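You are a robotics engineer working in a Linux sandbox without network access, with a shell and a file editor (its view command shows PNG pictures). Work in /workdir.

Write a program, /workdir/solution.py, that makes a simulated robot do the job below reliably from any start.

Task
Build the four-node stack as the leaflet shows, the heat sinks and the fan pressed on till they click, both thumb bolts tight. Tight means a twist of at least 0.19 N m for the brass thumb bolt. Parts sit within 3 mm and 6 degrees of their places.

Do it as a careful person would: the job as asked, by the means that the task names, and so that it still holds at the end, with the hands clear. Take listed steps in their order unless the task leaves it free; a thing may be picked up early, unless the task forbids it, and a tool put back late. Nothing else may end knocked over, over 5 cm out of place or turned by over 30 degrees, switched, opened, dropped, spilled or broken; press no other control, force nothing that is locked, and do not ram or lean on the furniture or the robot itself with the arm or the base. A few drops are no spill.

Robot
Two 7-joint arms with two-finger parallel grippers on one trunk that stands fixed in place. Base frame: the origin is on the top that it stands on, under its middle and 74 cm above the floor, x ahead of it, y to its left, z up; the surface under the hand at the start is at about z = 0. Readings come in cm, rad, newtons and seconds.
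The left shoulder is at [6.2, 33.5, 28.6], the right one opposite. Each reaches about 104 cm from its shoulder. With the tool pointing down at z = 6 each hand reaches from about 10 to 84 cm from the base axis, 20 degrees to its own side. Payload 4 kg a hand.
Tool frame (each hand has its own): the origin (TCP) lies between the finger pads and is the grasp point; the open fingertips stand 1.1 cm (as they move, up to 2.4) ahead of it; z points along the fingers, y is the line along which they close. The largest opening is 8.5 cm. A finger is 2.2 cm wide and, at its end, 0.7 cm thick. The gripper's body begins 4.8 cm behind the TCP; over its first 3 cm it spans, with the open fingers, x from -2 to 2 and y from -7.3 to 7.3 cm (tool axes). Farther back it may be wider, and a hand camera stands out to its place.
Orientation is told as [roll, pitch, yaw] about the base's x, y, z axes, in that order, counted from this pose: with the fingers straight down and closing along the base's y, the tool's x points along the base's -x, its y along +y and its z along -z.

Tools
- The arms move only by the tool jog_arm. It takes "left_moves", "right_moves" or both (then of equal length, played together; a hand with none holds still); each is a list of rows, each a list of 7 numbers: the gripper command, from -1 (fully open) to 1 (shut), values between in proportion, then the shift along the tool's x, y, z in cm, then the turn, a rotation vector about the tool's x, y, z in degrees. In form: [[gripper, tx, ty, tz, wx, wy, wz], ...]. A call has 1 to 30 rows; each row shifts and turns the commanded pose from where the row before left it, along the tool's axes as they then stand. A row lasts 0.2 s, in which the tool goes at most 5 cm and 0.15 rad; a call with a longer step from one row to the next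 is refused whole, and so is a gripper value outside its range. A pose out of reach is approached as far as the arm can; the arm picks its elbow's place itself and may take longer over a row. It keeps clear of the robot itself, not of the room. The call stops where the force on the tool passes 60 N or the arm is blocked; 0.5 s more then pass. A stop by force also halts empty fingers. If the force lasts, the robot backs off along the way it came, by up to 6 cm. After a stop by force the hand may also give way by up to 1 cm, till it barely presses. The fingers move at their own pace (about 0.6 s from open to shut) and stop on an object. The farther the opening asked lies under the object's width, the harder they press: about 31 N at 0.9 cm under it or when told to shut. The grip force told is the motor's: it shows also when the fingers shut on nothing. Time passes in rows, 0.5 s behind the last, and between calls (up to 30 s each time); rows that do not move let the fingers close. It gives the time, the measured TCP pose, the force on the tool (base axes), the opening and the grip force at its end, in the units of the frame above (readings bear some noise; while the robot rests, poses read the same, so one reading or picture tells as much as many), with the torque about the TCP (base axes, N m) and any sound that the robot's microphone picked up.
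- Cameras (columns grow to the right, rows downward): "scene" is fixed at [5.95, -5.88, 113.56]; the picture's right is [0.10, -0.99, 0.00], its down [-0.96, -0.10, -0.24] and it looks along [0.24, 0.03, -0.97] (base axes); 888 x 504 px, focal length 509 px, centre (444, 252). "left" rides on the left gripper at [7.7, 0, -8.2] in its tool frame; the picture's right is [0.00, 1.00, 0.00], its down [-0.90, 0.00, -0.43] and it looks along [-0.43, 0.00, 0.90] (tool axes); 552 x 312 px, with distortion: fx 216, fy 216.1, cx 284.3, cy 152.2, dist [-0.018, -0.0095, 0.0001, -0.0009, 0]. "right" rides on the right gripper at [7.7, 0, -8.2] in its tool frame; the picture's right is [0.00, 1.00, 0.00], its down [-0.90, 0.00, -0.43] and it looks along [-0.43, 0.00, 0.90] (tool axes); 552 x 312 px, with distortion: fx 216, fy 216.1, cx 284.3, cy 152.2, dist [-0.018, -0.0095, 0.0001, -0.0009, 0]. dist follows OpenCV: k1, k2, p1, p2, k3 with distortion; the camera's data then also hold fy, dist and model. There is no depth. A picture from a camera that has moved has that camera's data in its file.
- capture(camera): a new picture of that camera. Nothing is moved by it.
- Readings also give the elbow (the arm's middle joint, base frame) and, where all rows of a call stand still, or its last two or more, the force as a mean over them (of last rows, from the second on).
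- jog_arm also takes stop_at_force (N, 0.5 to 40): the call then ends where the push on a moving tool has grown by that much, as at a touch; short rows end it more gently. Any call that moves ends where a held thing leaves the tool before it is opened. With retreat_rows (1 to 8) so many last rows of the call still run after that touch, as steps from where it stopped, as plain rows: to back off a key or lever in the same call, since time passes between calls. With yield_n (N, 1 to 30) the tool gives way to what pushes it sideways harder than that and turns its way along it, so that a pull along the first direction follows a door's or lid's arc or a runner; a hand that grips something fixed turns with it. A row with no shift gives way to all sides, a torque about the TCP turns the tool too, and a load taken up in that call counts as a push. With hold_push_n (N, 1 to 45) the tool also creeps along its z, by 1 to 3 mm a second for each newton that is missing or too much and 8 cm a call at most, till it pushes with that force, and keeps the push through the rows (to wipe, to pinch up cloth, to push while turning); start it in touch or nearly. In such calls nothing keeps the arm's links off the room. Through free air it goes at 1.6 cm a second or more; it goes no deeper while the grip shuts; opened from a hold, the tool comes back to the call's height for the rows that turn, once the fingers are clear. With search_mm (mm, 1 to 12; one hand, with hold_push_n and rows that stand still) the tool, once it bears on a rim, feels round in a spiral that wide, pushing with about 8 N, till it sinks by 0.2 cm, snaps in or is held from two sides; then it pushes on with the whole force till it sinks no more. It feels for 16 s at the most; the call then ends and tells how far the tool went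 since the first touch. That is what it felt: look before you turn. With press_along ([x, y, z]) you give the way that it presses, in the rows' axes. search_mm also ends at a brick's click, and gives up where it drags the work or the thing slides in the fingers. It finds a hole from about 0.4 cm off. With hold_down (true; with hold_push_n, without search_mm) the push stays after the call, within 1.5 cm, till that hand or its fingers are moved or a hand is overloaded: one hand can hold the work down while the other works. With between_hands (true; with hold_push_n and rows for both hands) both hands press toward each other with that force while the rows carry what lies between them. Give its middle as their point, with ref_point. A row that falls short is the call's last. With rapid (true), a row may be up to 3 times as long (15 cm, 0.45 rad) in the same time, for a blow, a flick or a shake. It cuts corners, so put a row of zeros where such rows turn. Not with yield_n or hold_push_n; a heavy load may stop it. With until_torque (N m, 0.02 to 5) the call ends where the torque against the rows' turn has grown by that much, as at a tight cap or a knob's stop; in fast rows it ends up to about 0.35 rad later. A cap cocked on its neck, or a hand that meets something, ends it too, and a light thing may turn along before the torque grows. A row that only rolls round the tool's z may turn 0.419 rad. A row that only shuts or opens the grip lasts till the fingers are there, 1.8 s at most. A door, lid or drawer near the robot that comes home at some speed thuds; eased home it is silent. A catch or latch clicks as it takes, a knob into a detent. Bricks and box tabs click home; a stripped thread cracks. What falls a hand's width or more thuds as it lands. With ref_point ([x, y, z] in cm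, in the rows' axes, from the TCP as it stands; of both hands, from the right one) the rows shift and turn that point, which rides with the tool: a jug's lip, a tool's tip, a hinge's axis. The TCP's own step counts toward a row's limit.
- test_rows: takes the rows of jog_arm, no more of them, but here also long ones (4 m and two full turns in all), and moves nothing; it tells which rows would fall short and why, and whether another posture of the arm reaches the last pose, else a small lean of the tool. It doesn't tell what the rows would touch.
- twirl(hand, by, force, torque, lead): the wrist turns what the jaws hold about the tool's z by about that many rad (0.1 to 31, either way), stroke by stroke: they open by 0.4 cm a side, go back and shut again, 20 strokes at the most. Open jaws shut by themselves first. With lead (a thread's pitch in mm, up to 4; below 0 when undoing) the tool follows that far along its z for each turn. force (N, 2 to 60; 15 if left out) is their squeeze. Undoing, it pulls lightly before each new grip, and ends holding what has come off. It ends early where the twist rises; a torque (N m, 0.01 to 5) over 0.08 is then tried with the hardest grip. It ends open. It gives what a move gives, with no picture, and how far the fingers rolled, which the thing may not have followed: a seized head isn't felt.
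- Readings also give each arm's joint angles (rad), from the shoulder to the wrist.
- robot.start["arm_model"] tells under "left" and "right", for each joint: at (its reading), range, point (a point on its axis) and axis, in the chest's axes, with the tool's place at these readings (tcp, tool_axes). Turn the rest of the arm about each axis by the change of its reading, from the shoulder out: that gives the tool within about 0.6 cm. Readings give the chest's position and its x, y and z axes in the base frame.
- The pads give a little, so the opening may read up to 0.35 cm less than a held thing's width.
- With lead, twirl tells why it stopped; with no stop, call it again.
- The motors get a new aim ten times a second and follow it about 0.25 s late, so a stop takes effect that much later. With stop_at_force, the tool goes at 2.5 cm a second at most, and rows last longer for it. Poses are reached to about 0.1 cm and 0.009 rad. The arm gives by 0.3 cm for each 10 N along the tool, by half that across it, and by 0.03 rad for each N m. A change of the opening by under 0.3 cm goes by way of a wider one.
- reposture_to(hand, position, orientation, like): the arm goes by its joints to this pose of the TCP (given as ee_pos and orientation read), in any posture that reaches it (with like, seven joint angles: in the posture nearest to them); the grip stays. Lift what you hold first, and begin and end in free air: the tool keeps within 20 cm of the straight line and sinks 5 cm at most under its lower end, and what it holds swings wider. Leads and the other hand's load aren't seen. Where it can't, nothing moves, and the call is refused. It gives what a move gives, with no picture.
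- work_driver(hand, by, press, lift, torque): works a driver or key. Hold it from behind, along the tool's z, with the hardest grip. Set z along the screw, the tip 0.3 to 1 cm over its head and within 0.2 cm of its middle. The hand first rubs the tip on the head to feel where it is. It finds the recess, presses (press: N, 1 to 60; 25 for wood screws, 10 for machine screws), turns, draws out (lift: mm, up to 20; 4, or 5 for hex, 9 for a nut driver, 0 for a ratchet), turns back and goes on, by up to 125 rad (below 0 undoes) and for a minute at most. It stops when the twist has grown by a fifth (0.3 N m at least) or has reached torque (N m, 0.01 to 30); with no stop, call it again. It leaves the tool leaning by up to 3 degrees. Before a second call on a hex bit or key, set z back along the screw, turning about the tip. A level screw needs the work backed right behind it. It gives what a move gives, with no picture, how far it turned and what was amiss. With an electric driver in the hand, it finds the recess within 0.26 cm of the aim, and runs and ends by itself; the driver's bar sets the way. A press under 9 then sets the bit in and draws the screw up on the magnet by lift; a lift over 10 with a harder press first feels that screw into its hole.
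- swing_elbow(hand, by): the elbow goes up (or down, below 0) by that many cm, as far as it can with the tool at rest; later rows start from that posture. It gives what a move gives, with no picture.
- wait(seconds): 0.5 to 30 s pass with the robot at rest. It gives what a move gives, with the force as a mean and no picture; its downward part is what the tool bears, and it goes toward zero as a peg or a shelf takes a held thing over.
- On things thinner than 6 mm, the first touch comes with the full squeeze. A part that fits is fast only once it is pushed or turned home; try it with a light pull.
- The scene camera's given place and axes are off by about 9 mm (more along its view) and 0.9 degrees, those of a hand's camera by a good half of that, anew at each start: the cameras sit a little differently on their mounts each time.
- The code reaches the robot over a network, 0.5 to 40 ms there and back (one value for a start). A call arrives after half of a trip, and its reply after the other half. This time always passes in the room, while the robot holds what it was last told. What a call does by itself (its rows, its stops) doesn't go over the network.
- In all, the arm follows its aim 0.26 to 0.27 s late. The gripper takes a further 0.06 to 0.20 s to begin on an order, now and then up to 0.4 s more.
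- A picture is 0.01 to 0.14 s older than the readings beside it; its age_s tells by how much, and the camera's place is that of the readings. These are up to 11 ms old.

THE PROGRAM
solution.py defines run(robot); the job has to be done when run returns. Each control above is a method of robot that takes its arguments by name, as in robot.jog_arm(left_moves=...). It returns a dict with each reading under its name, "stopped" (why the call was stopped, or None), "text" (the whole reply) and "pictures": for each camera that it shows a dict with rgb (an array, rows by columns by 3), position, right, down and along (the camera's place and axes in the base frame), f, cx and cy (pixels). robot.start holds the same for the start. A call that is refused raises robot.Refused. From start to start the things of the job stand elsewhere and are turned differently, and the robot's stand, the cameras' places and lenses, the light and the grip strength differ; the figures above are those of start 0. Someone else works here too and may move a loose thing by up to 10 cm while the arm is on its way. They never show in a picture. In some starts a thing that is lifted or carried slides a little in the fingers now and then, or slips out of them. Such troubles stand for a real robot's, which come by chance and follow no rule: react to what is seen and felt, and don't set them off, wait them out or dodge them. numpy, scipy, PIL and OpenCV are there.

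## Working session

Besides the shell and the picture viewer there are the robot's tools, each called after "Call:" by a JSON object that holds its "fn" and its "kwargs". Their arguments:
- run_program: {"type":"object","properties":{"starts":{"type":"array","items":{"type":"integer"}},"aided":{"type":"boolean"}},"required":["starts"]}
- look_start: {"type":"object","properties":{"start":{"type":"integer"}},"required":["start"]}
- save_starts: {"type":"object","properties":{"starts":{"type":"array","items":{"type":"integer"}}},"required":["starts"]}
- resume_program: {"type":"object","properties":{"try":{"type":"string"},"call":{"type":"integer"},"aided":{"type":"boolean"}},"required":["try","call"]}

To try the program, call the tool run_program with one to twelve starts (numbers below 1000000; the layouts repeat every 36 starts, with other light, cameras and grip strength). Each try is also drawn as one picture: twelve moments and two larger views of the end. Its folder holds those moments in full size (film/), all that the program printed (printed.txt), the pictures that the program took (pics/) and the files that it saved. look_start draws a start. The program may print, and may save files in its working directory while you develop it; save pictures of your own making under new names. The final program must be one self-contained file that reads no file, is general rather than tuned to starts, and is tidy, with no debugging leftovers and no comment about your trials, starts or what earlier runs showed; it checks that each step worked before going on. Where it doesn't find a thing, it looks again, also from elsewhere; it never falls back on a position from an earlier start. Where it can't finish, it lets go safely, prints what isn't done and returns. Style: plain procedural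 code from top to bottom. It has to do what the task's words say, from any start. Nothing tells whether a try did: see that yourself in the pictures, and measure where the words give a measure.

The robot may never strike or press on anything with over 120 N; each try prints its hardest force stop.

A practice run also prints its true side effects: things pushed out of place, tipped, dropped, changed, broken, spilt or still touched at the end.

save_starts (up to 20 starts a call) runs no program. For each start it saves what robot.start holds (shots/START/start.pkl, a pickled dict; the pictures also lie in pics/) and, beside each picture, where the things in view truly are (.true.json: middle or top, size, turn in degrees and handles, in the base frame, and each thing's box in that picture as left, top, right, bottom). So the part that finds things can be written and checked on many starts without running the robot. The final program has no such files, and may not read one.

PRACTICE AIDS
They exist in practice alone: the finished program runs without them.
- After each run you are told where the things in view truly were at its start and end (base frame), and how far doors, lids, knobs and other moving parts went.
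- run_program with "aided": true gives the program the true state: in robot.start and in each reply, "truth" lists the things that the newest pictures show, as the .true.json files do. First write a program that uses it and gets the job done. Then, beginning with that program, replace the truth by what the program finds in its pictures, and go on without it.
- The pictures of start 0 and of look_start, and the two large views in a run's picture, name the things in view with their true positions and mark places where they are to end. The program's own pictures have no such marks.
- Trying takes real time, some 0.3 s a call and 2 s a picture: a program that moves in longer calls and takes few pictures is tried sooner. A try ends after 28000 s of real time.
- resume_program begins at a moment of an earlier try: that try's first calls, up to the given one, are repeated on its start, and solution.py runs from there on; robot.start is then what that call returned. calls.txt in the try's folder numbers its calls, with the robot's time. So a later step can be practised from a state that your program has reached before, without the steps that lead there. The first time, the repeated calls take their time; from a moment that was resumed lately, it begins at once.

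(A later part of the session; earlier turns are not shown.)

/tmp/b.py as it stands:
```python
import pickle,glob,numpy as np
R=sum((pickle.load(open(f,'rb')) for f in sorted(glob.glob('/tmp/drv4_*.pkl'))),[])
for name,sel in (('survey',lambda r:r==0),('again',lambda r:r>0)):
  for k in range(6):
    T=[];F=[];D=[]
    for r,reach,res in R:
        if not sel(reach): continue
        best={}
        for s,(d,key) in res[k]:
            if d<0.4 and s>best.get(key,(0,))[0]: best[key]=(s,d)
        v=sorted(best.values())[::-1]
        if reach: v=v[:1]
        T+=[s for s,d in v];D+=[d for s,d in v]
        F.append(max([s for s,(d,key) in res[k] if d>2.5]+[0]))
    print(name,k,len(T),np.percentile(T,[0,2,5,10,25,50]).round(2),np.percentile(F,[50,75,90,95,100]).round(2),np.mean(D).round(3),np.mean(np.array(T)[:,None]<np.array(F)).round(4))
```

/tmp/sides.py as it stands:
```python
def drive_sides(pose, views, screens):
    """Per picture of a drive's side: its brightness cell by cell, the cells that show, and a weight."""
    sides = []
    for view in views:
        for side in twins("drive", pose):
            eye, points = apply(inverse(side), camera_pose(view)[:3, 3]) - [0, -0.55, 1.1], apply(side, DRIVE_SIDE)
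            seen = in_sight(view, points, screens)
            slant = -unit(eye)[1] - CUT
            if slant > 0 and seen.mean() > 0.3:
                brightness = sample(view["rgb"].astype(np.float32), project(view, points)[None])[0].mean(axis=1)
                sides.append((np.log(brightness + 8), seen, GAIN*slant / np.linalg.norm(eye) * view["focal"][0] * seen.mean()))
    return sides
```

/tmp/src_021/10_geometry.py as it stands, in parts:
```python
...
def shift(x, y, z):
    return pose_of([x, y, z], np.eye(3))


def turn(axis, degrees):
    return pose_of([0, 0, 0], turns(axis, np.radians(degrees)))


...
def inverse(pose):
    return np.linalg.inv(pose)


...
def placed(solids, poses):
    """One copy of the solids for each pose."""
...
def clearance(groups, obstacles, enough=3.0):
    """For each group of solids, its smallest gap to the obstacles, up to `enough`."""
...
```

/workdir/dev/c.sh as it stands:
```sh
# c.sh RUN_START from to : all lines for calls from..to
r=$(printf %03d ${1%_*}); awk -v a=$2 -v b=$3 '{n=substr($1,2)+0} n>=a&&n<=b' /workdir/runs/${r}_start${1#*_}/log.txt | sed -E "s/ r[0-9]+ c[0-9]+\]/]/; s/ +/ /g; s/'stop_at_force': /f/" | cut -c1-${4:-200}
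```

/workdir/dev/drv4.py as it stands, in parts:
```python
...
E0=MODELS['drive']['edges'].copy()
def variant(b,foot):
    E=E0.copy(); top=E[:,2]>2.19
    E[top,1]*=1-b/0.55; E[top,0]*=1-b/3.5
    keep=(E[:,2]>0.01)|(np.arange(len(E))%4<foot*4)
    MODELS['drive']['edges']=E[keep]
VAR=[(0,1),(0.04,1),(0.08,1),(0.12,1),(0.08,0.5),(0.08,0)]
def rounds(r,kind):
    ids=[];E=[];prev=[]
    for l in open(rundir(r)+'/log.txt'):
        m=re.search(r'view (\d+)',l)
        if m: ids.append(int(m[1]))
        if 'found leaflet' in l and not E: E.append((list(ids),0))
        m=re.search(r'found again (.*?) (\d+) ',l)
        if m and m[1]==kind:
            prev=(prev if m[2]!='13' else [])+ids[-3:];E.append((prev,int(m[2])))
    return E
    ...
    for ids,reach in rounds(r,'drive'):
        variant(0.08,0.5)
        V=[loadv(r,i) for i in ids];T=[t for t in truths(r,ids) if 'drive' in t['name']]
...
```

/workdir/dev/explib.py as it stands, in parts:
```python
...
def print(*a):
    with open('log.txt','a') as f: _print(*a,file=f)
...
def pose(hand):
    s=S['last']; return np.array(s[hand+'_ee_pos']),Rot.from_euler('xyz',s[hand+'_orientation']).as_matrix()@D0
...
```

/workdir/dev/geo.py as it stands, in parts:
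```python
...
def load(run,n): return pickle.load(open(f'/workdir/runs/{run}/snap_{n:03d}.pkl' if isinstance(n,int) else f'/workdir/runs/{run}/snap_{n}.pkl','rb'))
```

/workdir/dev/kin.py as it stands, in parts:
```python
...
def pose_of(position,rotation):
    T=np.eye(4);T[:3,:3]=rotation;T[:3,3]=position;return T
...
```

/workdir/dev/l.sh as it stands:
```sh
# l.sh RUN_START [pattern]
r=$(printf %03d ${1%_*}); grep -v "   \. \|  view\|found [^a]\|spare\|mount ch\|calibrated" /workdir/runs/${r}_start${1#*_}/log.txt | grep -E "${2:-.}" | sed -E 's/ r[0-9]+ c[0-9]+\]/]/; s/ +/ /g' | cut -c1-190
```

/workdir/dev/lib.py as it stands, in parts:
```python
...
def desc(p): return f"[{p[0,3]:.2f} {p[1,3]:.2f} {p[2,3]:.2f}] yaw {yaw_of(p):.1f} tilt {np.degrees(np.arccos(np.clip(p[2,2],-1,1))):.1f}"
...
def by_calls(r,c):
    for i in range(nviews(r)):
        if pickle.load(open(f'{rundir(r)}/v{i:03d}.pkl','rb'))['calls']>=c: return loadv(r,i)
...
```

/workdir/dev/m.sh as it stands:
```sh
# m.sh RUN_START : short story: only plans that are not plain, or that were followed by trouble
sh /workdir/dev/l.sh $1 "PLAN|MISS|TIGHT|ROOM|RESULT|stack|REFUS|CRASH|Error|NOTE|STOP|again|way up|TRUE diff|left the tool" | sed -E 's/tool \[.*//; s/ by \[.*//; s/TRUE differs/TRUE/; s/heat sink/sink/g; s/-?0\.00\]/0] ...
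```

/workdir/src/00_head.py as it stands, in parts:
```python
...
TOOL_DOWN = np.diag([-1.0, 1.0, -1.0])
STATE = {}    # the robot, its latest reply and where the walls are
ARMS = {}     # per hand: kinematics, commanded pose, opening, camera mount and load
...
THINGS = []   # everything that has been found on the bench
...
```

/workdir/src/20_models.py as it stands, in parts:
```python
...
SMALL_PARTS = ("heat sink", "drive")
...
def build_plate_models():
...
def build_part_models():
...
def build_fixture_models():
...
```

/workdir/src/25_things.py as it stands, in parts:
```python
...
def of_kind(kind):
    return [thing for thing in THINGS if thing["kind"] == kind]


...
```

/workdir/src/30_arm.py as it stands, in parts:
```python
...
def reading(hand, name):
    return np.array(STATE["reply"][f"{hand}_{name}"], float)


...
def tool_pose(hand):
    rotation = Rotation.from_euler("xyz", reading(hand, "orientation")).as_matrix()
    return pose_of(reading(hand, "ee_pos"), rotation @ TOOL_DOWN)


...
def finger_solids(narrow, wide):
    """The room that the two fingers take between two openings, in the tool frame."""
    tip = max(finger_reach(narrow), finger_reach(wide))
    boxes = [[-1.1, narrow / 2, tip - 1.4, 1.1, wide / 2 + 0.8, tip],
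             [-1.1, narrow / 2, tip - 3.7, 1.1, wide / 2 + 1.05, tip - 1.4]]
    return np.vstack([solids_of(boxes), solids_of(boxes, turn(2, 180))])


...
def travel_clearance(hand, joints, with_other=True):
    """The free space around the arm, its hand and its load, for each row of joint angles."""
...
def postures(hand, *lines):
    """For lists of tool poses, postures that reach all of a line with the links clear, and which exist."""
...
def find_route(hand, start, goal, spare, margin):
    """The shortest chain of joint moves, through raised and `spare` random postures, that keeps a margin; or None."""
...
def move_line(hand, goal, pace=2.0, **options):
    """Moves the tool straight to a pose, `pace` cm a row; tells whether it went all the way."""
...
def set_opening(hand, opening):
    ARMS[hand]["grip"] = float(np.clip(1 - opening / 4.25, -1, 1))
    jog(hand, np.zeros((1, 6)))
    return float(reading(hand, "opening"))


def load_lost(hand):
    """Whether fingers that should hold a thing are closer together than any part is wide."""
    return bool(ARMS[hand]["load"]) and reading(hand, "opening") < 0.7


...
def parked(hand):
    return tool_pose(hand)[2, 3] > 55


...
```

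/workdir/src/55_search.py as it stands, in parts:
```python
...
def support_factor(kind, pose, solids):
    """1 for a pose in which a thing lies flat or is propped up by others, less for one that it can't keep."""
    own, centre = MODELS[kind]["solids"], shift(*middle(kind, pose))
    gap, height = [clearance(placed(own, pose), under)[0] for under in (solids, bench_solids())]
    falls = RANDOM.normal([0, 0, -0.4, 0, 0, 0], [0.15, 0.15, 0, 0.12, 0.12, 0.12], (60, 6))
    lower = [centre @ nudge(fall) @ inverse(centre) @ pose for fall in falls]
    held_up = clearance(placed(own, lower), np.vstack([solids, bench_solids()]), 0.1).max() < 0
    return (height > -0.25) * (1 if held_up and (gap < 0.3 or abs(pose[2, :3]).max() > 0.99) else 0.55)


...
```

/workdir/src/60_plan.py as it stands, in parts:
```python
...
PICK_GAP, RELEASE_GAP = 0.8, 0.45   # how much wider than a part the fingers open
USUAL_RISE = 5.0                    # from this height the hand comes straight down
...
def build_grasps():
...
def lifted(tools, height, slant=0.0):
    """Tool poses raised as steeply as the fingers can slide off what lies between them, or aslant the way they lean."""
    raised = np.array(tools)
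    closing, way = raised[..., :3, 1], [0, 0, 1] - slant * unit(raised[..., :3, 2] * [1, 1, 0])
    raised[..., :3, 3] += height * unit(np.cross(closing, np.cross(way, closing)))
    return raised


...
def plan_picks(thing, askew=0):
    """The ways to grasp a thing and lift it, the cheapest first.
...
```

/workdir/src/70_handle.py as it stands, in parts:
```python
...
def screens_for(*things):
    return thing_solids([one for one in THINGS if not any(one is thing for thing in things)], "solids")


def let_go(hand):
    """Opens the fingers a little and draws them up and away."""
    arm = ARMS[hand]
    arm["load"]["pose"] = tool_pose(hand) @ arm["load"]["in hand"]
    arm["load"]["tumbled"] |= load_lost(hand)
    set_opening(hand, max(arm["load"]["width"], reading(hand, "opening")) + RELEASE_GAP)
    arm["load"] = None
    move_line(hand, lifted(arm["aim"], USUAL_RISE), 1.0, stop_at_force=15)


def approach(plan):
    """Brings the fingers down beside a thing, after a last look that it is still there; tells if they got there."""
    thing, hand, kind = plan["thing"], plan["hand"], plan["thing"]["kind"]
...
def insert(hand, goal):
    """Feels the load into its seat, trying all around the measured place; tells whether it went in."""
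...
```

```bash
cd /workdir && python - <<'EOF'
s=open('dev/drv4.py').read()
a=s.index('def variant');b=s.index('def rounds')
s=s[:a]+'''exec(open('/tmp/sides.py').read())
def variant(c,g):
    global CUT,GAIN
    CUT,GAIN=c,g
VAR=[(0,1),(0.1,1.3),(0.15,1.5),(0.22,2)]
'''+s[b:].replace('variant(0.08,0.5)','variant(0.15,1.5)')
open('dev/drv5.py','w').write(s)
EOF
rm /tmp/drv4_*.pkl; sed -i 's/range(6)/range(4)/' /tmp/b.py
export OMP_NUM_THREADS=1 OPENBLAS_NUM_THREADS=1
timeout 560 sh -c "ls -d runs/030_start* runs/029_start* | sed -E 's/runs\/0//; s/start//' | xargs -n 1 -P 2 python dev/drv5.py"; python /tmp/b.py
```

```text
survey 0 96 [0.1  0.14 0.18 0.22 0.25 0.29] [0.08 0.09 0.1  0.1  0.15] 0.071 0.0017
survey 1 96 [0.15 0.18 0.22 0.24 0.26 0.31] [0.09 0.11 0.13 0.13 0.16] 0.071 0.0004
survey 2 96 [0.15 0.18 0.22 0.24 0.26 0.3 ] [0.09 0.11 0.13 0.15 0.15] 0.071 0.0009
survey 3 96 [0.15 0.19 0.22 0.24 0.27 0.3 ] [0.09 0.12 0.13 0.13 0.13] 0.07 0.0
again 0 62 [0.11 0.13 0.13 0.17 0.18 0.25] [0.04 0.06 0.08 0.09 0.14] 0.082 0.0012
again 1 62 [0.12 0.14 0.14 0.18 0.21 0.26] [0.05 0.07 0.1  0.13 0.2 ] 0.08 0.0062
again 2 62 [0.13 0.14 0.15 0.19 0.21 0.26] [0.05 0.07 0.11 0.14 0.2 ] 0.08 0.0052
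again 3 62 [0.13 0.15 0.16 0.19 0.21 0.26] [0.05 0.07 0.11 0.15 0.22] 0.081 0.0074
```

```bash
cd /workdir && cat > /tmp/e.py <<'EOF'
import sys; sys.path.insert(0,'dev'); from sub import *
put('70_','let_go','''def let_go(hand):
    """Opens the fingers a little, or a little more where there is room, and draws them up and away."""
    arm = ARMS[hand]
    arm["load"]["pose"] = tool_pose(hand) @ arm["load"]["in hand"]
    arm["load"]["tumbled"] |= load_lost(hand)
    narrow = max(arm["load"]["width"], reading(hand, "opening")) + RELEASE_GAP
    wide = min(narrow + 0.6, 8.5)
    roomy = clearance(placed(finger_solids(wide, wide), tool_pose(hand)), screens_for())[0] > 0.1
    set_opening(hand, wide if roomy else narrow)
    arm["load"] = None
    move_line(hand, lifted(arm["aim"], USUAL_RISE), 1.0, stop_at_force=15)
''')
sub('55_','''    return (height > -0.25) * (1 if held_up and (gap < 0.3 or abs(pose[2, :3]).max() > 0.99) else 0.55)''',
'''    flat = abs(pose[2, :3]).max() > (0.998 if kind in SMALL_PARTS else 0.99)
    return (height > -0.25) * (1 if held_up and (gap < 0.3 or flat) else 0.55)''')
EOF
python /tmp/e.py; sed -n 135,382p src/60_plan.py
```

```text
    return min(plans, key=lambda plan: plan["cost"], default={"cost": NO_WAY})


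def overhangs(thing):
    """The solids of the leaflets and of the stack's plates that stand over a thing."""
    kind, pose = thing["kind"], thing["pose"]
    higher = of_kind("leaflet") + [one for one in STACK if one["pose"][2, 3] > middle(kind, pose)[2]]
    solids = thing_solids(higher, "solids")
    column = np.vstack(placed(MODELS[kind]["hull"], [shift(0, 0, height) @ pose for height in range(1, 25)]))
    return solids[clearance(solids[:, None], column) < 1]


def snags(thing, tools, slant, solids):
    """For each tool pose, whether the thing would catch on the solids as it is lifted."""
    poses, room = np.tile(thing["pose"], (len(tools), 1, 1)), []
    for height in np.linspace(0, USUAL_RISE, 8):
        poses[:, :3, 3] = thing["pose"][:3, 3] + (lifted(tools, height, slant) - tools)[:, :3, 3]
        room.append(clearance(placed(MODELS[thing["kind"]]["solids"], poses), solids, 0.2))
    return np.min(room, axis=0) < room[0] - 0.12


def plan_picks(thing, askew=0):
    """The ways to grasp a thing and lift it, the cheapest first.

    In `askew` more random tries the hand comes turned and tilted, and the squeeze brings the thing in line.
    """
    kind, others = thing["kind"], standing(thing)
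    above = [shift(0, 0, height) @ thing["pose"] for height in (0.7, 1.5, 2.5)]
    loose = [one for one in others if "grasps" in MODELS[one["kind"]] and not one["seated"]]
    grasps = [grasp for grasp in MODELS[kind]["grasps"] if points_down(thing["pose"] @ grasp["pose"])]
    if not grasps or clearance(placed(MODELS[kind]["solids"], above), thing_solids(loose, "solids")).min() < -0.15:
        return []
    skews = RANDOM.uniform(-1, 1, (askew, 3)) * (RANDOM.random((askew, 3)) < [0.8, 0.5, 0.5])
    skews = np.r_[np.zeros((len(grasps), 3)), skews * MOST_SKEW.get(kind, (30, 10, 0))]
    yaws, rolls, slides = *np.radians(skews[:, :2]).T, skews[:, 2]
    grasps += [grasps[i] for i in RANDOM.integers(len(grasps), size=askew)]
    poses, widths, own = [np.array([grasp[key] for grasp in grasps]) for key in ("pose", "width", "cost")]
    openings, picks = widths + PICK_GAP + np.ceil(12 * abs(np.sin(yaws)) + 5 * abs(rolls)) / 5, thing["pose"] @ poses
    level = unit(np.cross(picks[:, :3, 1], [0, 0, 1]))
    tips = picks[:, :3, 3] + 2 * picks[:, :3, 2] + np.outer(abs(rolls), [0, 0, 0.3]) + slides[:, None] * level
    picks[:, :3, :3] = turns(2, yaws) @ Rotation.from_rotvec(rolls[:, None] * level).as_matrix() @ picks[:, :3, :3]
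    picks[:, :3, 3] = tips - 2 * picks[:, :3, 2]
    plans, overhead = [], overhangs(thing)
    slants = [3] if kind in DECKS and thing["pose"][2, 2] < -0.5 else [0, 1, 3] if len(overhead) else [0]
    for hand, slant in product(HANDS, slants):
        costs, starts = grasp_costs(hand, picks, np.c_[widths, openings], rise_of(kind, thing["pose"]), others, slant)
        costs += own + miss_costs(picks) + slant / 2
        costs += 3 * abs(yaws) + 6 * abs(rolls) + (2 + 6 * abs(yaws)) * abs(slides)
        usable = np.flatnonzero(np.isfinite(costs) & (openings < 8.5))
        plans += [{"thing": thing, "hand": hand, "grasp": grasps[i], "tool": picks[i], "opening": openings[i],
                   "slant": slant, "posture": starts[i], "cost": costs[i]}
                  for i in usable[~snags(thing, picks[usable], slant, overhead)]]
    return sorted(plans, key=lambda plan: plan["cost"])


def plan_move(picks, goals, job):
    """Extends ways to pick a thing up into the best ways to carry it to one of the goal poses."""
    plans = []
    for hand in HANDS:
        mine = {id(pick["grasp"]): pick for pick in picks[::-1] if pick["hand"] == hand}
        mine = sorted(mine.values(), key=lambda pick: pick["cost"])
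        if not mine or not len(goals):
            continue
        thing = mine[0]["thing"]
        tools = goals @ np.array([pick["grasp"]["pose"] for pick in mine])[:, None]
        pairs = np.argwhere(points_down(tools))[:1200]
        widths = np.array([pick["grasp"]["width"] for pick in mine])
        costs, starts = [np.array([pick[key] for pick in mine]) for key in ("cost", "posture")]
        release, ends = grasp_costs(hand, tools[tuple(pairs.T)], widths[pairs[:, :1]] + [0, RELEASE_GAP],
                                    rise_of(thing["kind"], goals[0]), standing(thing))
        costs = costs[pairs[:, 0]] + release + 0.1 * abs(ends - starts[pairs[:, 0]]).max(axis=1)
        for i in np.argsort(costs)[:min(np.isfinite(costs).sum(), 5)]:
            plans.append(dict(mine[pairs[i, 0]], job=job, goal=goals[pairs[i, 1]], arrival=ends[i], cost=costs[i]))
    return plans


def attitudes(kind):
    """The ways to put a part down: upright, then on a side or so tilted that it sinks upright, then upside down."""
    if kind == "bolt":
        return [twins(kind, np.eye(4)), twins(kind, turn(0, 86))]
    tilts = (-90, 90) if kind in BLOCKS else (-62, -35, 35, 62)
    return [[np.eye(4)], [turn(axis, tilt) for axis in range(2 - (kind == "drive")) for tilt in tilts], [turn(0, 180)]]


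def free_places(thing, ways):
    """Poses on bare spots of the bench, or for an upright bolt in its holder, where a thing can be put down."""
    kind, side = thing["kind"], STATE["side wall"]
    if kind == "bolt" and ways[0][2, 2] > 0.9:
        holes = [holder["pose"] @ shift(x, 0, HOLDER_FLOOR) for holder in of_kind("holder") for x in (-2.5, 2.5)]
        taken = [one["pose"] for one in of_kind(kind) if one is not thing]
        holes = [hole for hole in holes if not alike(taken, hole, 1, 180).any()]
        return np.reshape([hole @ way for hole in holes for way in ways], (-1, 4, 4))
    room = np.vstack([thing_solids(standing(thing)), wall_solids(), robot_solids("left", False)])
    rests = [laid(kind, way) for way in ways]
    spots = RANDOM.uniform([10, side + 8, 0], [STATE["back wall"] - 24, side + 82, 360], (3000, 3))
    poses = np.array([shift(x, y, 0) @ turn(2, yaw) @ rests[i % len(rests)] for i, (x, y, yaw) in enumerate(spots)])
    space = clearance(placed(MODELS[kind]["hull"], poses), room, 3.0)
    cramped = sum(np.maximum(apart - np.linalg.norm(poses[:, :2, 3] - centre[:2], axis=1), 0)
                  for centre, apart in ((ARMS["right"]["points"][0], 28), (STACK[0]["pose"][:, 3], 22)))
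    best = np.argsort(0.075 * cramped - space + 9 * (space < 0.5), kind="stable")[:100]
    return poses[best[space[best] > 0.5]]


def supposing(thing, pose, judge):
    """What `judge` says of a thing if it lay in another pose."""
    here, thing["pose"] = thing["pose"], pose
    verdict = judge(thing)
    thing["pose"] = here
    return verdict


def move_cost(thing, goals):
    return cheapest(plan_move(plan_picks(thing), goals, "detour"))["cost"] if len(goals) else 0


def plan_detour(thing, onward=()):
    """Ways to put a thing down on a free spot, upright if that can be done, from which it can be carried onward."""
    picks, plans = plan_picks(thing, 4000), []
    for stage, ways in enumerate(attitudes(thing["kind"]) if picks else []):
        goals = free_places(thing, ways)
        goals = goals if len(onward) else goals[~alike(goals, thing["pose"], 6, 180)]
        for plan in plan_move(picks, goals, "detour"):
            plan["cost"] += 2 + 4 * stage + supposing(thing, plan["goal"], lambda one: move_cost(one, onward))
            plans.append(plan)
        if cheapest(plans)["cost"] < 14 + 6 * stage:
            break
        onward = goals if len(goals) else onward
    return plans


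def pick_cost(thing):
    return cheapest(plan_picks(thing, 600))["cost"]


def pushing_tools(spot, heading, choices):
    """Poses of the shut fingers behind a spot; each choice holds two leans, a twist, and how far back and aside."""
    along, across, twist = np.radians(choices[:, :3]).T
    rotations = turns(2, np.radians(heading)) @ turns(1, along) @ turns(0, across) @ turns(2, twist) @ TOOL_DOWN
    tools = np.tile(np.eye(4), (len(choices), 1, 1))
    tools[:, :3, :3], tools[:, :3, 3] = rotations, spot - choices[:, 3:] @ turn(2, heading)[:3, :2].T
    tools[:, 2, 3] += abs(rotations[:, 2]) @ [1.1, 0.8, 0]
    return tools @ shift(0, 0, -finger_reach(0))


def best_pushing_tools(hand, thing, spot, heading, length):
    """Narrows random pushing poses down to those with the most room, and gives them with their strokes."""
    low, high = np.array([[-55, -45, -180, 1.0, -0.8], [55, 45, 180, 2.6, 0.8]])
    choices, way = RANDOM.uniform(low, high, (240, 5)), turn(2, heading)[:3, 0]
    for scatter in 0.1 * 0.7 ** np.arange(7):
        tools, strokes = pushing_tools(spot, heading, choices), np.outer(length + choices[:, 3] - 0.9, way)
        ends = np.array([shift(*stroke) for stroke in strokes]) @ tools
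        stages = ((tools, standing()), ((tools + ends) / 2, standing(thing)), (ends, standing(thing)))
        near, far = np.min([tool_margins(hand, poses, (0, 0), USUAL_RISE, others) for poses, others in stages], axis=0)
        merit = np.minimum(4 * near, far) - 2 * ~postures(hand, tools, ends)[1]
        skew = 0.4 * abs(np.sin(np.radians(2 * choices[:, 2]))) + np.hypot(*choices[:, :2].T) / 150 + choices[:, 4] ** 2
        order = np.argsort(skew - merit - (merit > 0.3))[:10]
        if merit.max() < 0.3 - 20 * scatter or merit[order].min() > 1.5:
            break
        choices = np.clip(RANDOM.normal(np.repeat(choices[order], 10, axis=0), scatter * (high - low)), low, high)
    order = order[merit[order] > 0.25]
    return tools[order], strokes[order]


def plan_push(thing, lengths, onward):
    """Ways to shove a thing over the bench with shut fingers; `onward` tells what it costs to go on from there."""
    kind, here = thing["kind"], thing["pose"]
    hull = placed(MODELS[kind]["hull"], here)[0, -1:]
    room = np.vstack([thing_solids(standing(thing), "solids"), wall_solids(), robot_solids("left", False)])
    plans = []
    for heading in range(0, 360, 10):
        way = turn(2, heading)[:3, 0]
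        spot = hull[0, :3] + ray_depths(hull[0, :3], way[None], hull)[0, 0] * way - [0, 0, extents(hull)[0, 2] - 0.15]
        squareness = abs(way @ axes_of(hull[0])).max()
        own = 4 + squareness * np.sqrt(1.0001 - squareness ** 2) * np.linalg.norm(hull[0, 12:15])
        own += 6 * max(-way @ thing.get("shoved", way), 0)
        runs = np.arange(0, max(lengths) + 0.1, 0.5)
        path = [shift(*way * stretch + [0, 0, 0.1]) @ here for stretch in runs]
        space = clearance(placed(MODELS[kind]["hull"], path), room, 0.5)
        free, some = [length for length in lengths if space[runs <= length].min() > space[0] - 0.05], []
        for hand in HANDS:
            for length in free:
                tools, strokes = best_pushing_tools(hand, thing, spot, heading, length)
                costs, starts = grasp_costs(hand, tools, (0, 0), USUAL_RISE, standing())
                if not np.isfinite(costs).any():
                    break
                some += [{"job": "push", "thing": thing, "hand": hand, "tool": tool, "opening": 0, "posture": start,
                          "stroke": stroke, "length": length, "cost": cost}
                         for tool, stroke, start, cost in zip(tools, strokes, starts, costs + own + miss_costs(tools))]
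        later = {length: supposing(thing, shift(*way * length) @ here, onward) + 0.15 * length
                 for length in free if some}
        for plan in some:
            plan["cost"] += min(cost + 5 * (length > plan["length"])
                                for length, cost in later.items() if length >= plan["length"])
            plan["goal"] = shift(*way * plan["length"]) @ here  #DEV
        plans += [plan for plan in some if np.isfinite(plan["cost"])]
    return plans


def plan_strokes(hole, others):
    """Clockwise strokes with which a hand can turn the bolt in a hole, straight from above."""
    grasp = pose_of([0, 0, KNOB_BOTTOM + 0.1 + finger_reach(KNOB_WIDTH)], TOOL_DOWN)
    tools = np.array([shift(*hole[:3, 3]) @ turn(2, -yaw) @ grasp for yaw in range(0, 510, 10)])
    plans = []
    for hand in HANDS:
        costs, joints = grasp_costs(hand, tools, (KNOB_WIDTH, KNOB_WIDTH + 1.0), 4.0, others)
        for first in range(36):
            for last in range(first + 1, first + 16):
                if np.isinf(costs[[first, last]]).any() or abs(joints[last] - joints[last - 1]).max() > 0.25:
                    break
                plans.append({"hand": hand, "tool": tools[first], "posture": joints[first],
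                              "angle": 10 * (last - first), "cost": costs[first:last + 1].max() + 30 / (last - first)})
    return [plan for plan in plans if plan["angle"] >= 40]


def stroke_cost(base):
    """What it will cost to tighten both bolts of a stack built on this base."""
    height = BASE_HEIGHT + len(DECKS) * DECK_HEIGHT + 1.0 - ROD_LENGTH
    holes = [base["pose"] @ shift(x, y, height) for x, y in BOLT_HOLES]
    return sum(cheapest(plan_strokes(hole, of_kind("leaflet")))["cost"] for hole in holes)


def plan_parts(things, kind):
    """Ways to bring parts of a kind toward their seat (directly, by a free spot or by a push) and others aside."""
    seats = [seat_pose(kind)[None] if thing["kind"] == kind else () for thing in things]
    plans = [plan for thing, seat in zip(things, seats) for plan in plan_move(plan_picks(thing), seat, "seat")]
    if cheapest(plans)["cost"] > 4.5:
        plans += [plan for thing, seat in zip(things, seats) for plan in plan_detour(thing, seat)]
    if cheapest(plans)["cost"] > 11:
        hemmed_in = [one for one in things if rise_of(one["kind"], one["pose"]) == USUAL_RISE and pick_cost(one) > 9]
        plans += [plan for thing in hemmed_in for plan in plan_push(thing, (1.5, 3, 5, 8, 12), pick_cost)]
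    return plans


def next_plans(kind):
    """Ways to get on: with what lies astray on the stack, else with a part of a kind, else with what is in its way."""
    loose = [thing for thing in THINGS if thing["kind"] in ORDER and not thing["seated"]]
    column = solids_of(block(0, 0, 12.6, 11, BASE_HEIGHT, 30), STACK[0]["pose"])
    strays = [one for one in loose if overlaps(one["kind"], one["pose"], column, 0) and one.get("misses", 0) < 4]
    wanted = [thing for thing in loose if thing["kind"] == kind]
    plans = plan_parts(strays, kind)
    if cheapest(plans)["cost"] >= NO_WAY:
        plans += plan_parts(wanted, kind)
    if cheapest(plans)["cost"] >= NO_WAY:
        covers = [thing for thing in loose if thing["kind"] == "board" and thing["pose"][2, 3] > 0.3 and not wanted]
        neighbours = [thing for thing in loose if thing["kind"] != kind
                      and any(distance(thing["pose"], one["pose"]) < 10 for one in wanted)]
        plans += [plan for thing in covers + neighbours for plan in plan_detour(thing)]
    return plans
```

```bash
cd /workdir && for s in 262 278 282; do echo "== $s"; sh dev/m.sh 30_$s 130 | grep -v TRUE; done; sh dev/c.sh 30_262 58 82 170 | grep -v "wait\|capture\|view"; sh dev/c.sh 30_281 449 454 170; grep -h REFUSED runs/030_*/log.txt | cut -c1-250
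```

```text
== 262
[53] ROOM 32.0 10.07 [0. 2.33 0. ]
[71] NOTE moved base 0.48 [25.58 -28.74 0] y-85 [25.54 -27.55 0] y-88
[71] ROOM 5.34 30 None
[71] PLAN blue deck seat left 0.4 [40.28 2.22 0] y-79 
[81] MISS
[90]   ag blue deck 13 0.42 [24.82 -27.17 2.08] y-87 tilt 0.4
[318] PLAN sink detour right 5.9 [57.00 -67.78 0] y158 to [48.35 1.06 0] y-67 
[343]   ag sink 13 0.37 [48.44 1.01 0] y112
[362] PLAN red deck seat left 0.3 [44.04 -13.16 0] y-91 
[411] PLAN board detour right 3.1 [44.39 -64.70 0.69] y126 tilt 14.2 to [43.76 -14.55 0] y-107 
[436]   ag board 13 0.26 [43.88 -14.52 0] y-107
[457] PLAN drive detour right 5.5 [33.67 -69.52 0] y168 to [38.03 -60.76 0] y-172 
[481]   ag drive 13 0.16 [38.03 -60.69 0] y8
[592] TIGHTEN left 150
[660] TIGHTEN left 150
[728] RESULT []
== 278
[55] ROOM 4.0 30 None
[55] PLAN blue deck seat left 0.6 [44.22 25.45 0] y-63 
[66] MISS
[75]   ag blue deck 13 0.44 [39.39 18.46 1.72] y-110 tilt 16.8
[201] PLAN drive seat left 1.0 [44.64 -13.89 0.50] y6 
[214] MISS
[223]   ag drive 13 0.33 [43.17 -13.14 1.29] y136 tilt 0.5
[231] way up drive 0.36 -0.36
[288] PLAN board seat left 1.3 [30.17 -26.58 1.36] y-6 tilt 14.0 
[326] MISS
[335]   ag board 13 0.25 [23.48 -7.67 7.98] y89 tilt 14.8
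[353] PLAN drive detour right 5.7 [69.56 -34.47 0] y109 to [48.88 19.18 0] y118 
[383]   ag drive 13 0.36 [48.90 19.16 0] y117
[460] PLAN drive detour right 7.0 [61.95 -30.56 0] y171 to [44.66 8.95 0] y148 
[486]   ag drive 13 0.15 [44.90 8.87 0] y150
[507] PLAN sink detour left 10.7 [52.14 -46.24 0] y1 to [46.03 19.64 0] y91 
[531]   ag sink 13 0.42 [46.01 20.15 0] y92
[620] TIGHTEN left 150
[689] TIGHTEN left 150
[757] RESULT []
== 282
[57] ROOM 4.0 30 None
[83] PLAN board seat left 0.6 [24.87 -34.19 1.61] y12 tilt 0.5 
[92] MISS
[103]   ag board 13 0.15 [24.96 -34.14 1.55] y11 tilt 0.5
[112]   ag board 27 0.19 [24.95 -34.13 1.55] y11 tilt 0.5
[187] PLAN board seat left 1.1 [16.01 -9.29 0] y-53 
[214] MISS
[223]   ag board 13 0.19 [27.78 -2.96 6.11] y-93 tilt 169.7
[223] PLAN board detour left 22.9 [27.78 -2.96 6.11] y-93 tilt 169.7 to [12.17 11.98 1.66] y-58 tilt 180.0 
[227] MISS
[236]   ag board 13 0.24 [27.23 -5.07 5.78] y112 tilt 26.8
[275] PLAN sink detour right 4.5 [45.99 -39.37 0] y170 to [50.14 16.05 0] y-79 
[300]   ag sink 13 0.35 [50.26 16.09 0] y100
[318] PLAN yellow deck seat right 0.5 [29.73 32.83 0] y-89 
[333] MISS
[342]   ag yellow deck 13 0.3 [28.77 -0.92 7.00] y-89
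[383] PLAN sink seat left 6.3 [23.16 -41.70 0] y40 
[390] MISS
[402]   ag sink 13 0.3 [29.64 -40.72 0] y35
[480] PLAN sink detour right 6.0 [59.04 -40.82 0] y3 to [46.43 13.37 0] y8 
[504]   ag sink 13 0.47 [46.45 13.37 0] y10
[523] PLAN roof seat right 0.6 [45.31 1.59 0] y146 
[541] MISS
[550]   ag roof 13 0.28 [28.79 -1.06 12.60] y-90
[604] TIGHTEN left 150
[673] TIGHTEN left 150
[741] RESULT []
[58 110s] . jog_a l [ 25.57 -37.3 2.72] [ 5.1 1.6 177.2] F [ 0.3 -0.2 0.3] o 0.0 {f6}
[59 112s] . jog_a l [ 25.32 -35.6 3.1 ] [ 6.2 1.8 177.1] F [ -0.9 -11.1 -0.1] o 0.0 {f25}
[60 114s] . jog_a l [ 25.49 -35.69 2.96] [ 5.3 1.8 177.2] F [-0.4 -2.9 1.7] o 0.0 
[61 115s] . jog_a l [ 25.61 -35.04 7.66] [ 5.1 1.8 177.1] F [ 0.4 0.4 -0.1] o 0.0 {f15}
[62 118s] . repos l [ 27.58 -28. 15.13] [ -0.1 -15. -159.9] F [ 0.9 0.5 -0.2] o 0.0 dq=0.03 
[64 120s] TRUE differs base [25.5, -27.6, 1.0] -88.0 0 by [-0.08 1.14 0. ]
[65 120s] . repos l [ 25.3 -26.93 15.13] [ 0.2 0.1 100.3] F [-0.3 -0.3 0. ] o 0.0 dq=0.01 
[68 127s] . repos l [ 33.44 -19.56 21.93] [-20.5 -23.9 30.5] F [ 0.3 -0.3 -0.1] o 0.0 dq=0.01 
[69 130s] . repos l [ 23.87 -27.33 15.07] [ 0. -15.2 -40. ] F [-0.2 -0.2 0.1] o 0.0 dq=0.06 
[71 136s] NOTE moved base 0.48 [25.58 -28.74 -0.00] yaw -85.8 tilt 0.0 [25.54 -27.55 -0.00] yaw -88.1 tilt 0.0
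[71 136s] ROOM 5.348644299848739 30 None
[71 136s] PLAN blue deck seat left 0.4 [40.28 2.22 0.00] yaw -79.6 tilt 0.0 tool [0.00 3.90 2.87] yaw 0.0 tilt 180.0 2.6 
[72 136s] . jog_a l [ 23.87 -27.32 15.05] [ 0. -15.1 -40. ] F [ 0.3 -1. -0.2] o 2.61 
[73 138s] . repos l [44.13 2.88 7.89] [ 0. 0.1 100.2] F [ 0.4 -0.2 -0.7] o 2.61 dq=0.01 
[75 145s] last look blue deck 0.41 [ 0.1 -0.42 0. -0. 0. 0. ]
[76 145s] . jog_a l [44.07 2.88 2.92] [ 0. 0. 100.1] F [ 0. -0.2 0. ] o 2.61 {f6}
[77 148s] . jog_a l [44.06 2.89 2.92] [ 0. 0. 100.1] F [0.2 0. 0.1] o 1.8 
[78 148s] . jog_a l [44.11 2.93 7.91] [ 0. 0.1 100.1] F [ 0.6 -0.3 -0.6] o 1.8 {f15}
[79 151s] . repos l [ 29.42 -27.39 9.29] [ 0.2 0. 92. ] F [0.5 0.5 0.1] o 0.0 dq=0.02 stopped (left hand): the held thing left the tool; the commanded pose is now the mea
[80 154s] . jog_a l [ 29.44 -27.38 9.29] [ 0.2 0. 92. ] F [-0.8 -0.6 -0.6] o 2.29 
[81 155s] . jog_a l [ 29.48 -27.38 14.31] [ 0.2 0. 92. ] F [0.6 0.1 1.1] o 2.29 {f15}
[81 158s] MISS
[82 158s] . repos l [ 29.8 -24.85 15.9 ] [ 17.8 0. 100. ] F [0.7 0.2 0.5] o 2.29 dq=0.03 
[449 888s] . jog_a r [32.6 -5.95 18.78] [ 0. 0. -89.8] F [-0.4 -0.6 -0.2] o 1.62 {f15}
[451 892s] view 81 right
[451 892s] after drive 0.3 [-0.04 0.05 0. -0. -0. 0.19]
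[451 892s] PLAN heat sink detour right 5.9 [68.98 -44.92 -0.00] yaw 108.3 tilt 0.0 to [50.41 15.92 0.00] yaw -160.7 tilt 0.0 tool [0.44 0.14 3.10] yaw 3.2 tilt 159.8 3.4 
[452 892s] . jog_a r [32.6 -5.94 18.84] [ 0. 0. -89.8] F [-0.8 0.3 1.1] o 3.43 
[452 894s] MISS
[453 894s] . repos r [ 66.41 -40.45 33.02] [ 1.5 -14.8 -65.2] F [ 0.1 0.4 -0.3] o 3.43 dq=0.00 
[454 900s] . repos r [ 66.39 -40.51 21. ] [ 0.1 -15. -60.2] F [-0.2 0.1 0.9] o 3.43 dq=0.02 
[327 677s r843 c104] REFUSED reposture_to it found no way there; nothing moved [21.91586248035168, -4.489200691729841, 19.213484425331714] [0.8386646800735124, 0.2086941728183831, 0.0, 2.2462683663199017, -0.9683926362625952, 0.5396817576540176, -1.1
[169 376s r685 c135] REFUSED reposture_to it found no way there; nothing moved [23.156105792607566, -26.472218936303026, 17.482006008982125] [1.1404962377114056, 1.0058413652808662, 0.0, 0.710343560213903, -0.29796202829675295, 1.6086406798747486, -0
[374 719s r980 c153] REFUSED reposture_to it found no way there; nothing moved [30.313194853412032, -29.003838475759892, 16.165030881156525] [1.2134256233642018, 1.1479335275537323, 0.0085, 0.38823001451235317, 0.029435873132525325, 1.709094987150363
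[376 724s r985 c153] REFUSED reposture_to it found no way there; nothing moved [23.408133897605317, -26.500394200105543, 20.27697677622311] [1.0660389945270172, 1.1571326768353483, 0.0, 0.38147034189447143, -0.4770372568072294, 1.9098801736366062, -0
```

```bash
cd /workdir && sh dev/c.sh 30_278 288 327 190 | grep -v "wait\|capture\|view"; sh dev/c.sh 30_282 84 92 170 | grep -v "wait\|capture\|view";  sh dev/c.sh 30_282 326 333 190 | grep -v "wait\|capture\|view"; sh dev/c.sh 30_282 384 390 170 | grep -v "wait\|capture\|view"; sh dev/c.sh 30_282 532 541 190 | grep -v "wait\|capture\|view"
```

```text
[288 562s] after yellow deck 0.43 [-0.4 0.51 -0. 0. -0. -0.23]
[288 562s] PLAN board seat left 1.3 [30.17 -26.58 1.36] yaw -6.0 tilt 14.0 tool [3.40 0.23 2.92] yaw -90.0 tilt 170.0 2.7 
[289 562s] . jog_a l [30.25 40.34 63.23] [ -7.1 24.3 -179.8] F [ 0.8 -1.4 -0.2] o 2.66 
[290 564s] . repos r [ 39.73 -18.65 39.04] [ 4.7 6.7 -137.7] F [0.4 0.9 0.3] o 2.26 dq=0.14 
[291 566s] . repos r [ 30.23 -40.42 63.25] [ 7.7 24.1 -178.7] F [-0.7 -1.7 1. ] o 2.19 dq=0.02 
[292 569s] . repos l [55.02 10.84 44.83] [ -4.7 9.6 132.7] F [-0.1 1. 0.2] o 2.66 dq=0.02 
[293 572s] . repos l [ 33.6 -27.45 9.18] [ 1.2 -4. 83.8] F [ 0.1 0. -0.2] o 2.66 dq=0.04 
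[295 576s] last look board 0.2 [ 0.42 0.22 -0.05 0.01 -0.1 -0.42]
[296 576s] . jog_a l [ 33.62 -27.38 4.22] [ 1.3 -4.1 83.4] F [ 0.9 -0.1 -0.2] o 2.66 {f6}
[297 578s] . jog_a l [ 33.62 -27.4 4.23] [ 1.3 -4. 83.4] F [ 0. -0.8 -0.1] o 1.94 
[298 580s] . jog_a l [ 33.76 -27.41 9.21] [ 1.3 -4. 83.4] F [-0.5 -0.3 -0.8] o 1.99 {f15}
[299 582s] . repos l [24.16 -4.82 18.68] [ 0. 9.8 177.6] F [ 0.2 -0.2 0.4] o 1.99 dq=0.01 
[300 588s] . repos l [24.24 -4.77 15.66] [ -0.1 9.8 177.6] F [ 0. -0.4 -0.5] o 1.99 dq=0.02 
[302 590s] TRUE load board off(tool mm) [-0.41 -2.48 13.98] tilt 15 0
[302 590s] support yellow deck 0.29 0.2 [-0.08 0.61 -0. -0. 0. -0.16]
[302 590s] in hand 0.02 [ 0.15 0.02 0.05 0.04 0.05 -0.35] 0.05 [ 3.37 -0.23 9.63 0.03 4.41 -0.11] SLID
[303 590s] . jog_a l [23.77 -4.76 13.31] [ -0.1 6.4 177.7] F [ 0.2 0.1 -0.9] o 1.99 {f6} TOUCH
[303 592s] down [-0.57 0.4 16.09]
[304 592s] . jog_a l [23.88 -4.64 15.83] [ 0. 6.5 177.7] F [ 0.1 0.3 -0.3] o 1.99 {f15}
[305 594s] . repos l [24.19 -4.81 15.76] [ 0.1 9.9 177.7] F [-0.1 -1.4 -1. ] o 1.99 dq=0.01 
[307 596s] TRUE load board off(tool mm) [-3.69 -2.53 3.62] tilt 14 4
[307 596s] support yellow deck 0.23 0.25 [-0.21 0.4 0. -0. 0. -0.05]
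[307 596s] in hand 0.05 [ 0.12 -0.02 0.07 0.04 0.14 -0.03] 0.06 [ 3.1 -0.35 9.25 0.32 4.65 0.22] SLID
[308 596s] . jog_a l [23.62 -4.78 13.72] [ 0.3 0.6 177.6] F [-0.4 -0.4 0. ] o 1.99 {f6}
[309 598s] . jog_a l [23.64 -4.75 12.89] [ 0.2 0.6 177.6] F [-0.7 1.6 0.5] o 1.99 {f4} TOUCH
[309 600s] down [-0.23 0.74 2.6 ]
[310 600s] . jog_a l [23.83 -4.96 13.67] [ 0.4 0.7 177.7] F [ 0.5 0.8 -1.1] o 1.99 
[311 600s] . jog_a l [23.81 -4.9 13.69] [ 0.4 0.7 177.7] F [-0.3 0.4 0.3] o 1.99 {f6}
[312 601s] . jog_a l [23.82 -4.93 13.46] [ 0.4 0.7 177.6] F [ 0.4 -0.6 0.4] o 1.99 {f4} TOUCH
[312 602s] down [ 1.01 -0.63 8.3 ]
[313 602s] . jog_a l [23.74 -4.85 13.82] [ 0.4 0.7 177.7] F [-0.5 0.4 -1.2] o 1.99 
[314 603s] . jog_a l [23.64 -4.75 13.93] [ 0.4 0.7 177.7] F [-0.5 -0.1 0.1] o 1.99 {f6}
[315 604s] . jog_a l [23.71 -4.65 12.51] [ 0.1 0.6 177.6] F [-0.3 2.9 0.3] o 1.96 {f4} TOUCH
[315 607s] down [ 0.53 0.89 -1.2 ]
[316 607s] . jog_a l [23.71 -4.61 12.34] [ 0. 0.7 177.6] F [-0.7 2.9 -0.7] o 1.96 {f4} TOUCH
[317 608s] . jog_a l [23.59 -4.78 12.35] [ 0.6 0.6 177.6] F [-0.4 -0.2 1.2] o 2.43 
[318 610s] . jog_a l [23.77 -4.67 17.35] [ 0.6 0.6 177.6] F [ 0.2 0. -0.6] o 2.43 {f15}
[320 613s] TRUE differs board [23.7, -7.6, 8.8] 89.0 15 by [-0.62 0.32 0.48]
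[320 613s] after board 0.02 [ 0.42 -0.63 -0. 0. -0. 0.55]
[321 613s] . repos l [26.3 -7.38 23.73] [ -0.2 -14.9 -160. ] F [0.4 0.3 0.8] o 2.43 dq=0.02 
[324 616s] . repos l [ 24.63 -10.3 23.69] [ 0. -14.9 100. ] F [ 0.4 0.2 -0.4] o 2.43 dq=0.02 
[326 622s] after board 0.05 [ 0.46 2.33 1.27 2.24 -0.18 -0. ]
[326 622s] MISS
[327 622s] . repos l [ 24.65 -10.07 23.39] [ 0. -15. 100.] F [ 0.3 -0.3 -0.7] o 2.43 dq=0.02 
[84 149s] . jog_a l [32.6 -1.16 9.28] [-0.1 -0.3 90. ] F [-0.5 0.5 0.7] o 6.0 
[85 151s] . repos l [ 27.81 -33.42 8.94] [ 0.2 -0.2 -168.2] F [ 1. -1. -0.7] o 6.0 dq=0.04 
[87 159s] last look board 0.17 [-0.36 0.11 -0. 0. 0. -0.29]
[88 159s] . jog_a l [ 27.76 -33.56 4.02] [ 0.2 -0.2 -168.2] F [ 1.4 -0.9 0.6] o 6.0 {f6}
[89 162s] . jog_a l [ 27.76 -33.57 4.07] [ 0.2 -0.2 -168.3] F [-0.2 -1.2 0.3] o 5.26 
[90 163s] . jog_a l [ 27.75 -33.52 7.76] [ 0.2 -0.2 -168.2] F [-0.2 0.1 0.6] o 0.01 {f15} stopped in row 9 (left hand): the held thing left the tool; the commanded pose i
[91 165s] . jog_a l [ 27.74 -33.52 7.84] [ 0.2 -0.2 -168.3] F [ 0.6 -1. 0.2] o 5.7 
[92 167s] . jog_a l [ 27.8 -33.46 12.81] [ 0.3 -0.2 -168.2] F [ 0.7 -0.2 -0.1] o 5.7 {f15}
[92 169s] MISS
[326 705s] . repos r [32.6 -1.05 14.84] [ 0.1 0.1 90. ] F [0. 0.5 0.8] o 1.78 dq=0.03 
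[328 710s] TRUE load yellow deck off(tool mm) [-0.26 -0.03 4.98] tilt 1 0
[328 710s] support green deck 0.21 0.18 [-1.5 0.73 -0. 0. -0. 0.05]
[328 710s] in hand 0.11 [ 1.04 0.47 0.31 0.29 -0.34 0.09] 0.29 [ 0.4 0.39 4.25 0.73 -0.17 0.09] SLID
[329 710s] . jog_a r [32.79 -0.98 11.25] [ 0.6 0.2 90. ] F [-0.1 0.1 -0.4] o 1.78 {f6}
[330 712s] . jog_a r [32.71 -0.99 10.72] [ 0.6 0.2 90. ] F [-0.6 0. -0.3] o 0.0 {f4} stopped in row 6 (right hand): the held thing left the tool; the commanded pose is now the measured one
[330 714s] down [ 0.06 -0.36 4.66]
[331 714s] . jog_a r [32.71 -0.86 14.79] [ 0.6 0.2 90.1] F [0.4 0.8 0.5] o 0.0 {f15}
[332 716s] . jog_a r [32.71 -0.86 14.8 ] [ 0.6 0.2 90.1] F [-0.1 -0.8 0. ] o 2.25 
[333 718s] . jog_a r [32.79 -0.88 19.74] [ 0.6 0.2 90.1] F [-0.5 0. 0.5] o 2.25 {f15}
[333 720s] MISS
[384 832s] . jog_a l [30.26 40.37 63.26] [ 13.9 -21.5 -17.1] F [-0.5 -0.1 -0.3] o 3.0 
[385 835s] . repos r [ 44.17 -15.22 41.33] [ 8.5 9.5 -115.3] F [ 0. 0.5 -0.2] o 1.59 dq=0.02 
[386 838s] . repos r [ 31.42 -32.89 63.2 ] [ 16.5 19.8 -138.6] F [-0.9 -0.5 0.5] o 1.59 dq=0.01 
[387 840s] . repos l [54.81 -0.01 44.11] [ 27.3 1.6 -178.6] F [-0.6 0.9 -0.4] o 3.0 dq=0.04 
[388 848s] . repos l [ 23.86 -41.15 8.03] [ 0.1 45. 39.9] F [-0.4 -0.8 0.9] o 3.0 dq=0.04 
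[390 855s] TRUE differs heat sink [29.6, -40.8, 0.7] 36.0 0 by [6.44 0.9 0.05]
[390 855s] last look heat sink 0.0 [-0.09 0.24 0. -0. -0. 0.02]
[390 855s] MISS
[532 1158s] . jog_a r [45.31 1.58 2.34] [ 0.1 0. 146.2] F [-0.1 -0.7 -0.1] o 5.65 
[533 1159s] . jog_a r [45.29 1.62 7.33] [ 0.1 0. 146.3] F [0. 0.3 0.3] o 5.65 {f15}
[534 1162s] . repos r [45.27 1.76 19.41] [ 0. 0. 146.2] F [ 0.4 -0.3 0.1] o 5.65 dq=0.01 
[535 1164s] . repos r [28.72 -1.06 19.98] [ 0.1 0. -90.4] F [-0.9 0.7 -0.8] o 5.65 dq=0.03 
[537 1171s] TRUE load roof off(tool mm) [-0.19 -0.23 -0.2 ] tilt 0 0
[537 1171s] support red deck 0.37 0.23 [-0.64 1.37 -0. 0. -0. -0.32]
[537 1171s] in hand 0.26 [ 0.22 0.4 -0.17 -0.03 -0.16 0.04] 0.27 [ 0.29 0.43 -0.35 -0.07 -0.18 0.02] 
[538 1171s] . jog_a r [28.77 -0.96 18.4 ] [ 0. -0.2 -90.3] F [ 0.3 1. -0.3] o 0.01 {f6} stopped in row 3 (right hand): the held thing left the tool; the commanded pose is now the measured on
[538 1172s] down [ 0.41 0.64 34.67]
[539 1172s] . jog_a r [28.74 -1.11 20.02] [ 0. -0.1 -90.5] F [ 0. 0.6 -0.2] o 0.01 {f15}
[540 1174s] . jog_a r [28.75 -1.1 20.03] [ 0. -0.1 -90.5] F [-0.4 -0.4 -0.1] o 6.15 
[541 1175s] . jog_a r [28.68 -1.04 24.96] [ 0.1 -0.1 -90.5] F [ 0. -0.1 -0.8] o 6.15 {f15}
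[541 1178s] MISS
```

```bash
cd /workdir && cat > /tmp/a.py <<'EOF'
exec(open('/workdir/dev/lib.py').read()); build_plate_models();build_part_models();build_fixture_models();build_grasps()
for r,c,kind,xy in (('30_281',451,'heat sink',[69,-45]),('30_279',481,'drive',[64,-44.5])):
    v=by_calls(r,c)
    th=min(of_kind(kind),key=lambda t:np.linalg.norm(t['pose'][:2,3]-xy))
    P=[p for p in plan_picks(th,4000) if p['hand']=='right']
    start=reading('right','joint angles')
    print(r,len(P),STATE['side wall'],STATE['back wall'],parked('left'))
    for p in P[:60:5]:
        t=time.time();res=[]
        for spare, margin in ((0, 1.8), (12, 1.8), (12, 0.9), (40, 0.3)):
            R=find_route('right',start,p['posture'],spare,margin);res.append(None if R is None else len(R))
        print(round(p['cost'],1),desc(inverse(th['pose'])@p['tool']),p['posture'],travel_clearance('right',p['posture']),res,round(time.time()-t,1))
EOF
python /tmp/a.py
```

```text
30_281 37 -49.9 74.75 True
2.8 [0.45 0.13 3.10] yaw -1.4 tilt 159.6 [-0.04  0.86 -0.    1.35  0.43  0.79  1.63] [0.67] [None, None, None, None] 1.6
3.3 [0.41 0.21 3.08] yaw 18.2 tilt 160.0 [-0.06  0.85 -0.    1.38  0.41  0.73  1.98] [0.6] [None, 3, 4, 4] 1.1
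3.7 [0.63 0.37 3.07] yaw -161.1 tilt 148.0 [ 0.02  0.82 -0.    1.57  0.89  0.58 -1.66] [0.7] [None, 3, 3, 3] 0.4
4.0 [0.35 0.35 2.78] yaw 30.4 tilt 160.0 [-0.09  0.82 -0.    1.45  0.36  0.61  2.24] [0.98] [None, 4, 4, 3] 0.7
4.4 [0.23 0.36 2.80] yaw 17.2 tilt 159.5 [-0.1   0.81 -0.    1.48  0.37  0.59  2.02] [1.12] [None, 4, 4, 3] 0.7
5.0 [0.68 0.26 3.10] yaw -151.0 tilt 147.4 [ 0.06  0.85 -0.    1.49  0.85  0.68 -1.49] [0.35] [None, None, 5, 4] 1.7
6.2 [-0.25 0.14 3.11] yaw -14.0 tilt 158.4 [-0.04  0.86 -0.    1.37  0.47  0.77  1.4 ] [1.16] [None, None, None, None] 1.2
9.1 [0.76 0.56 2.75] yaw -134.2 tilt 147.0 [ 0.29  0.82  0.6   1.78 -1.18  0.21  0.69] [0.72] [None, 4, 3, 3] 1.0
30_279 0 -59.9 74.75 True
```

```bash
cd /workdir && cat > dev/route.py <<'EOF'
exec(open('/workdir/dev/lib.py').read()); build_plate_models();build_part_models();build_fixture_models();build_grasps()
CASES=[]
if not os.path.exists('/tmp/routes.pkl'):
  import copy
  for r,c,kind,xy,pose in (('30_281',451,'heat sink',[69,-45],None),('30_279',463,'drive',[64,-44.5],shift(64.12,-44.43,0)@turn(2,170)),('30_254',385,'drive',[64.5,-76.4],None),('30_278',353,'drive',[69.5,-34.5],None),('30_282',480,'heat sink',[59,-41],None),('30_262',318,'heat sink',[57,-68],None)):
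    v=by_calls(r,c)
    th=min(of_kind(kind),key=lambda t:np.linalg.norm(t['pose'][:2,3]-xy))
    if pose is not None: th['pose']=pose
    P=[p for p in plan_picks(th,2000) if p['hand']=='right' and p['cost']<9]
    start=postures('right',[pose_of([30,STATE['side wall']+45,25],TOOL_DOWN)])[0][0,0]
    STATE['reply']['left_joint angles']=np.array([0.3*ARMS['left']['signs'][0],-0.25,0,1.05,0,1.9,0])
    for p in P[::max(len(P)//8,1)]:
        for loaded in (0,1):
            th['in hand']=inverse(p['grasp']['pose']);ARMS['right']['load']=th if loaded else None
            STATE['reply']['right_opening']=p['grasp']['width'] if loaded else p['opening']
            CASES.append(copy.deepcopy((r,ARMS,THINGS,STATE,*((p['posture'],start) if loaded else (start,p['posture'])))))
    ARMS['right']['load']=None
  pickle.dump(CASES,open('/tmp/routes.pkl','wb'))
o={};t=time.time()
for r,a,T,s,start,goal in pickle.load(open('/tmp/routes.pkl','rb')):
    ARMS.update(a);THINGS[:]=T;STATE.update(s)
    for k,(spare, margin) in enumerate(((0, 1.8), (12, 1.8), (12, 0.9), (40, 0.3),(0,0))):
        if k==4 or find_route('right',start,goal,spare,margin) is not None: break
    o.setdefault(r,[]).append(k)
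for r in o: print(r,''.join(map(str,o[r])))
print(time.time()-t)
EOF
python dev/route.py
```

```text
30_281 001100002311111110
30_279 4444444443134443
30_254 112101111111111121
30_278 11001100111141003401
30_282 0000
30_262 210214211111123211
41.55893874168396
```

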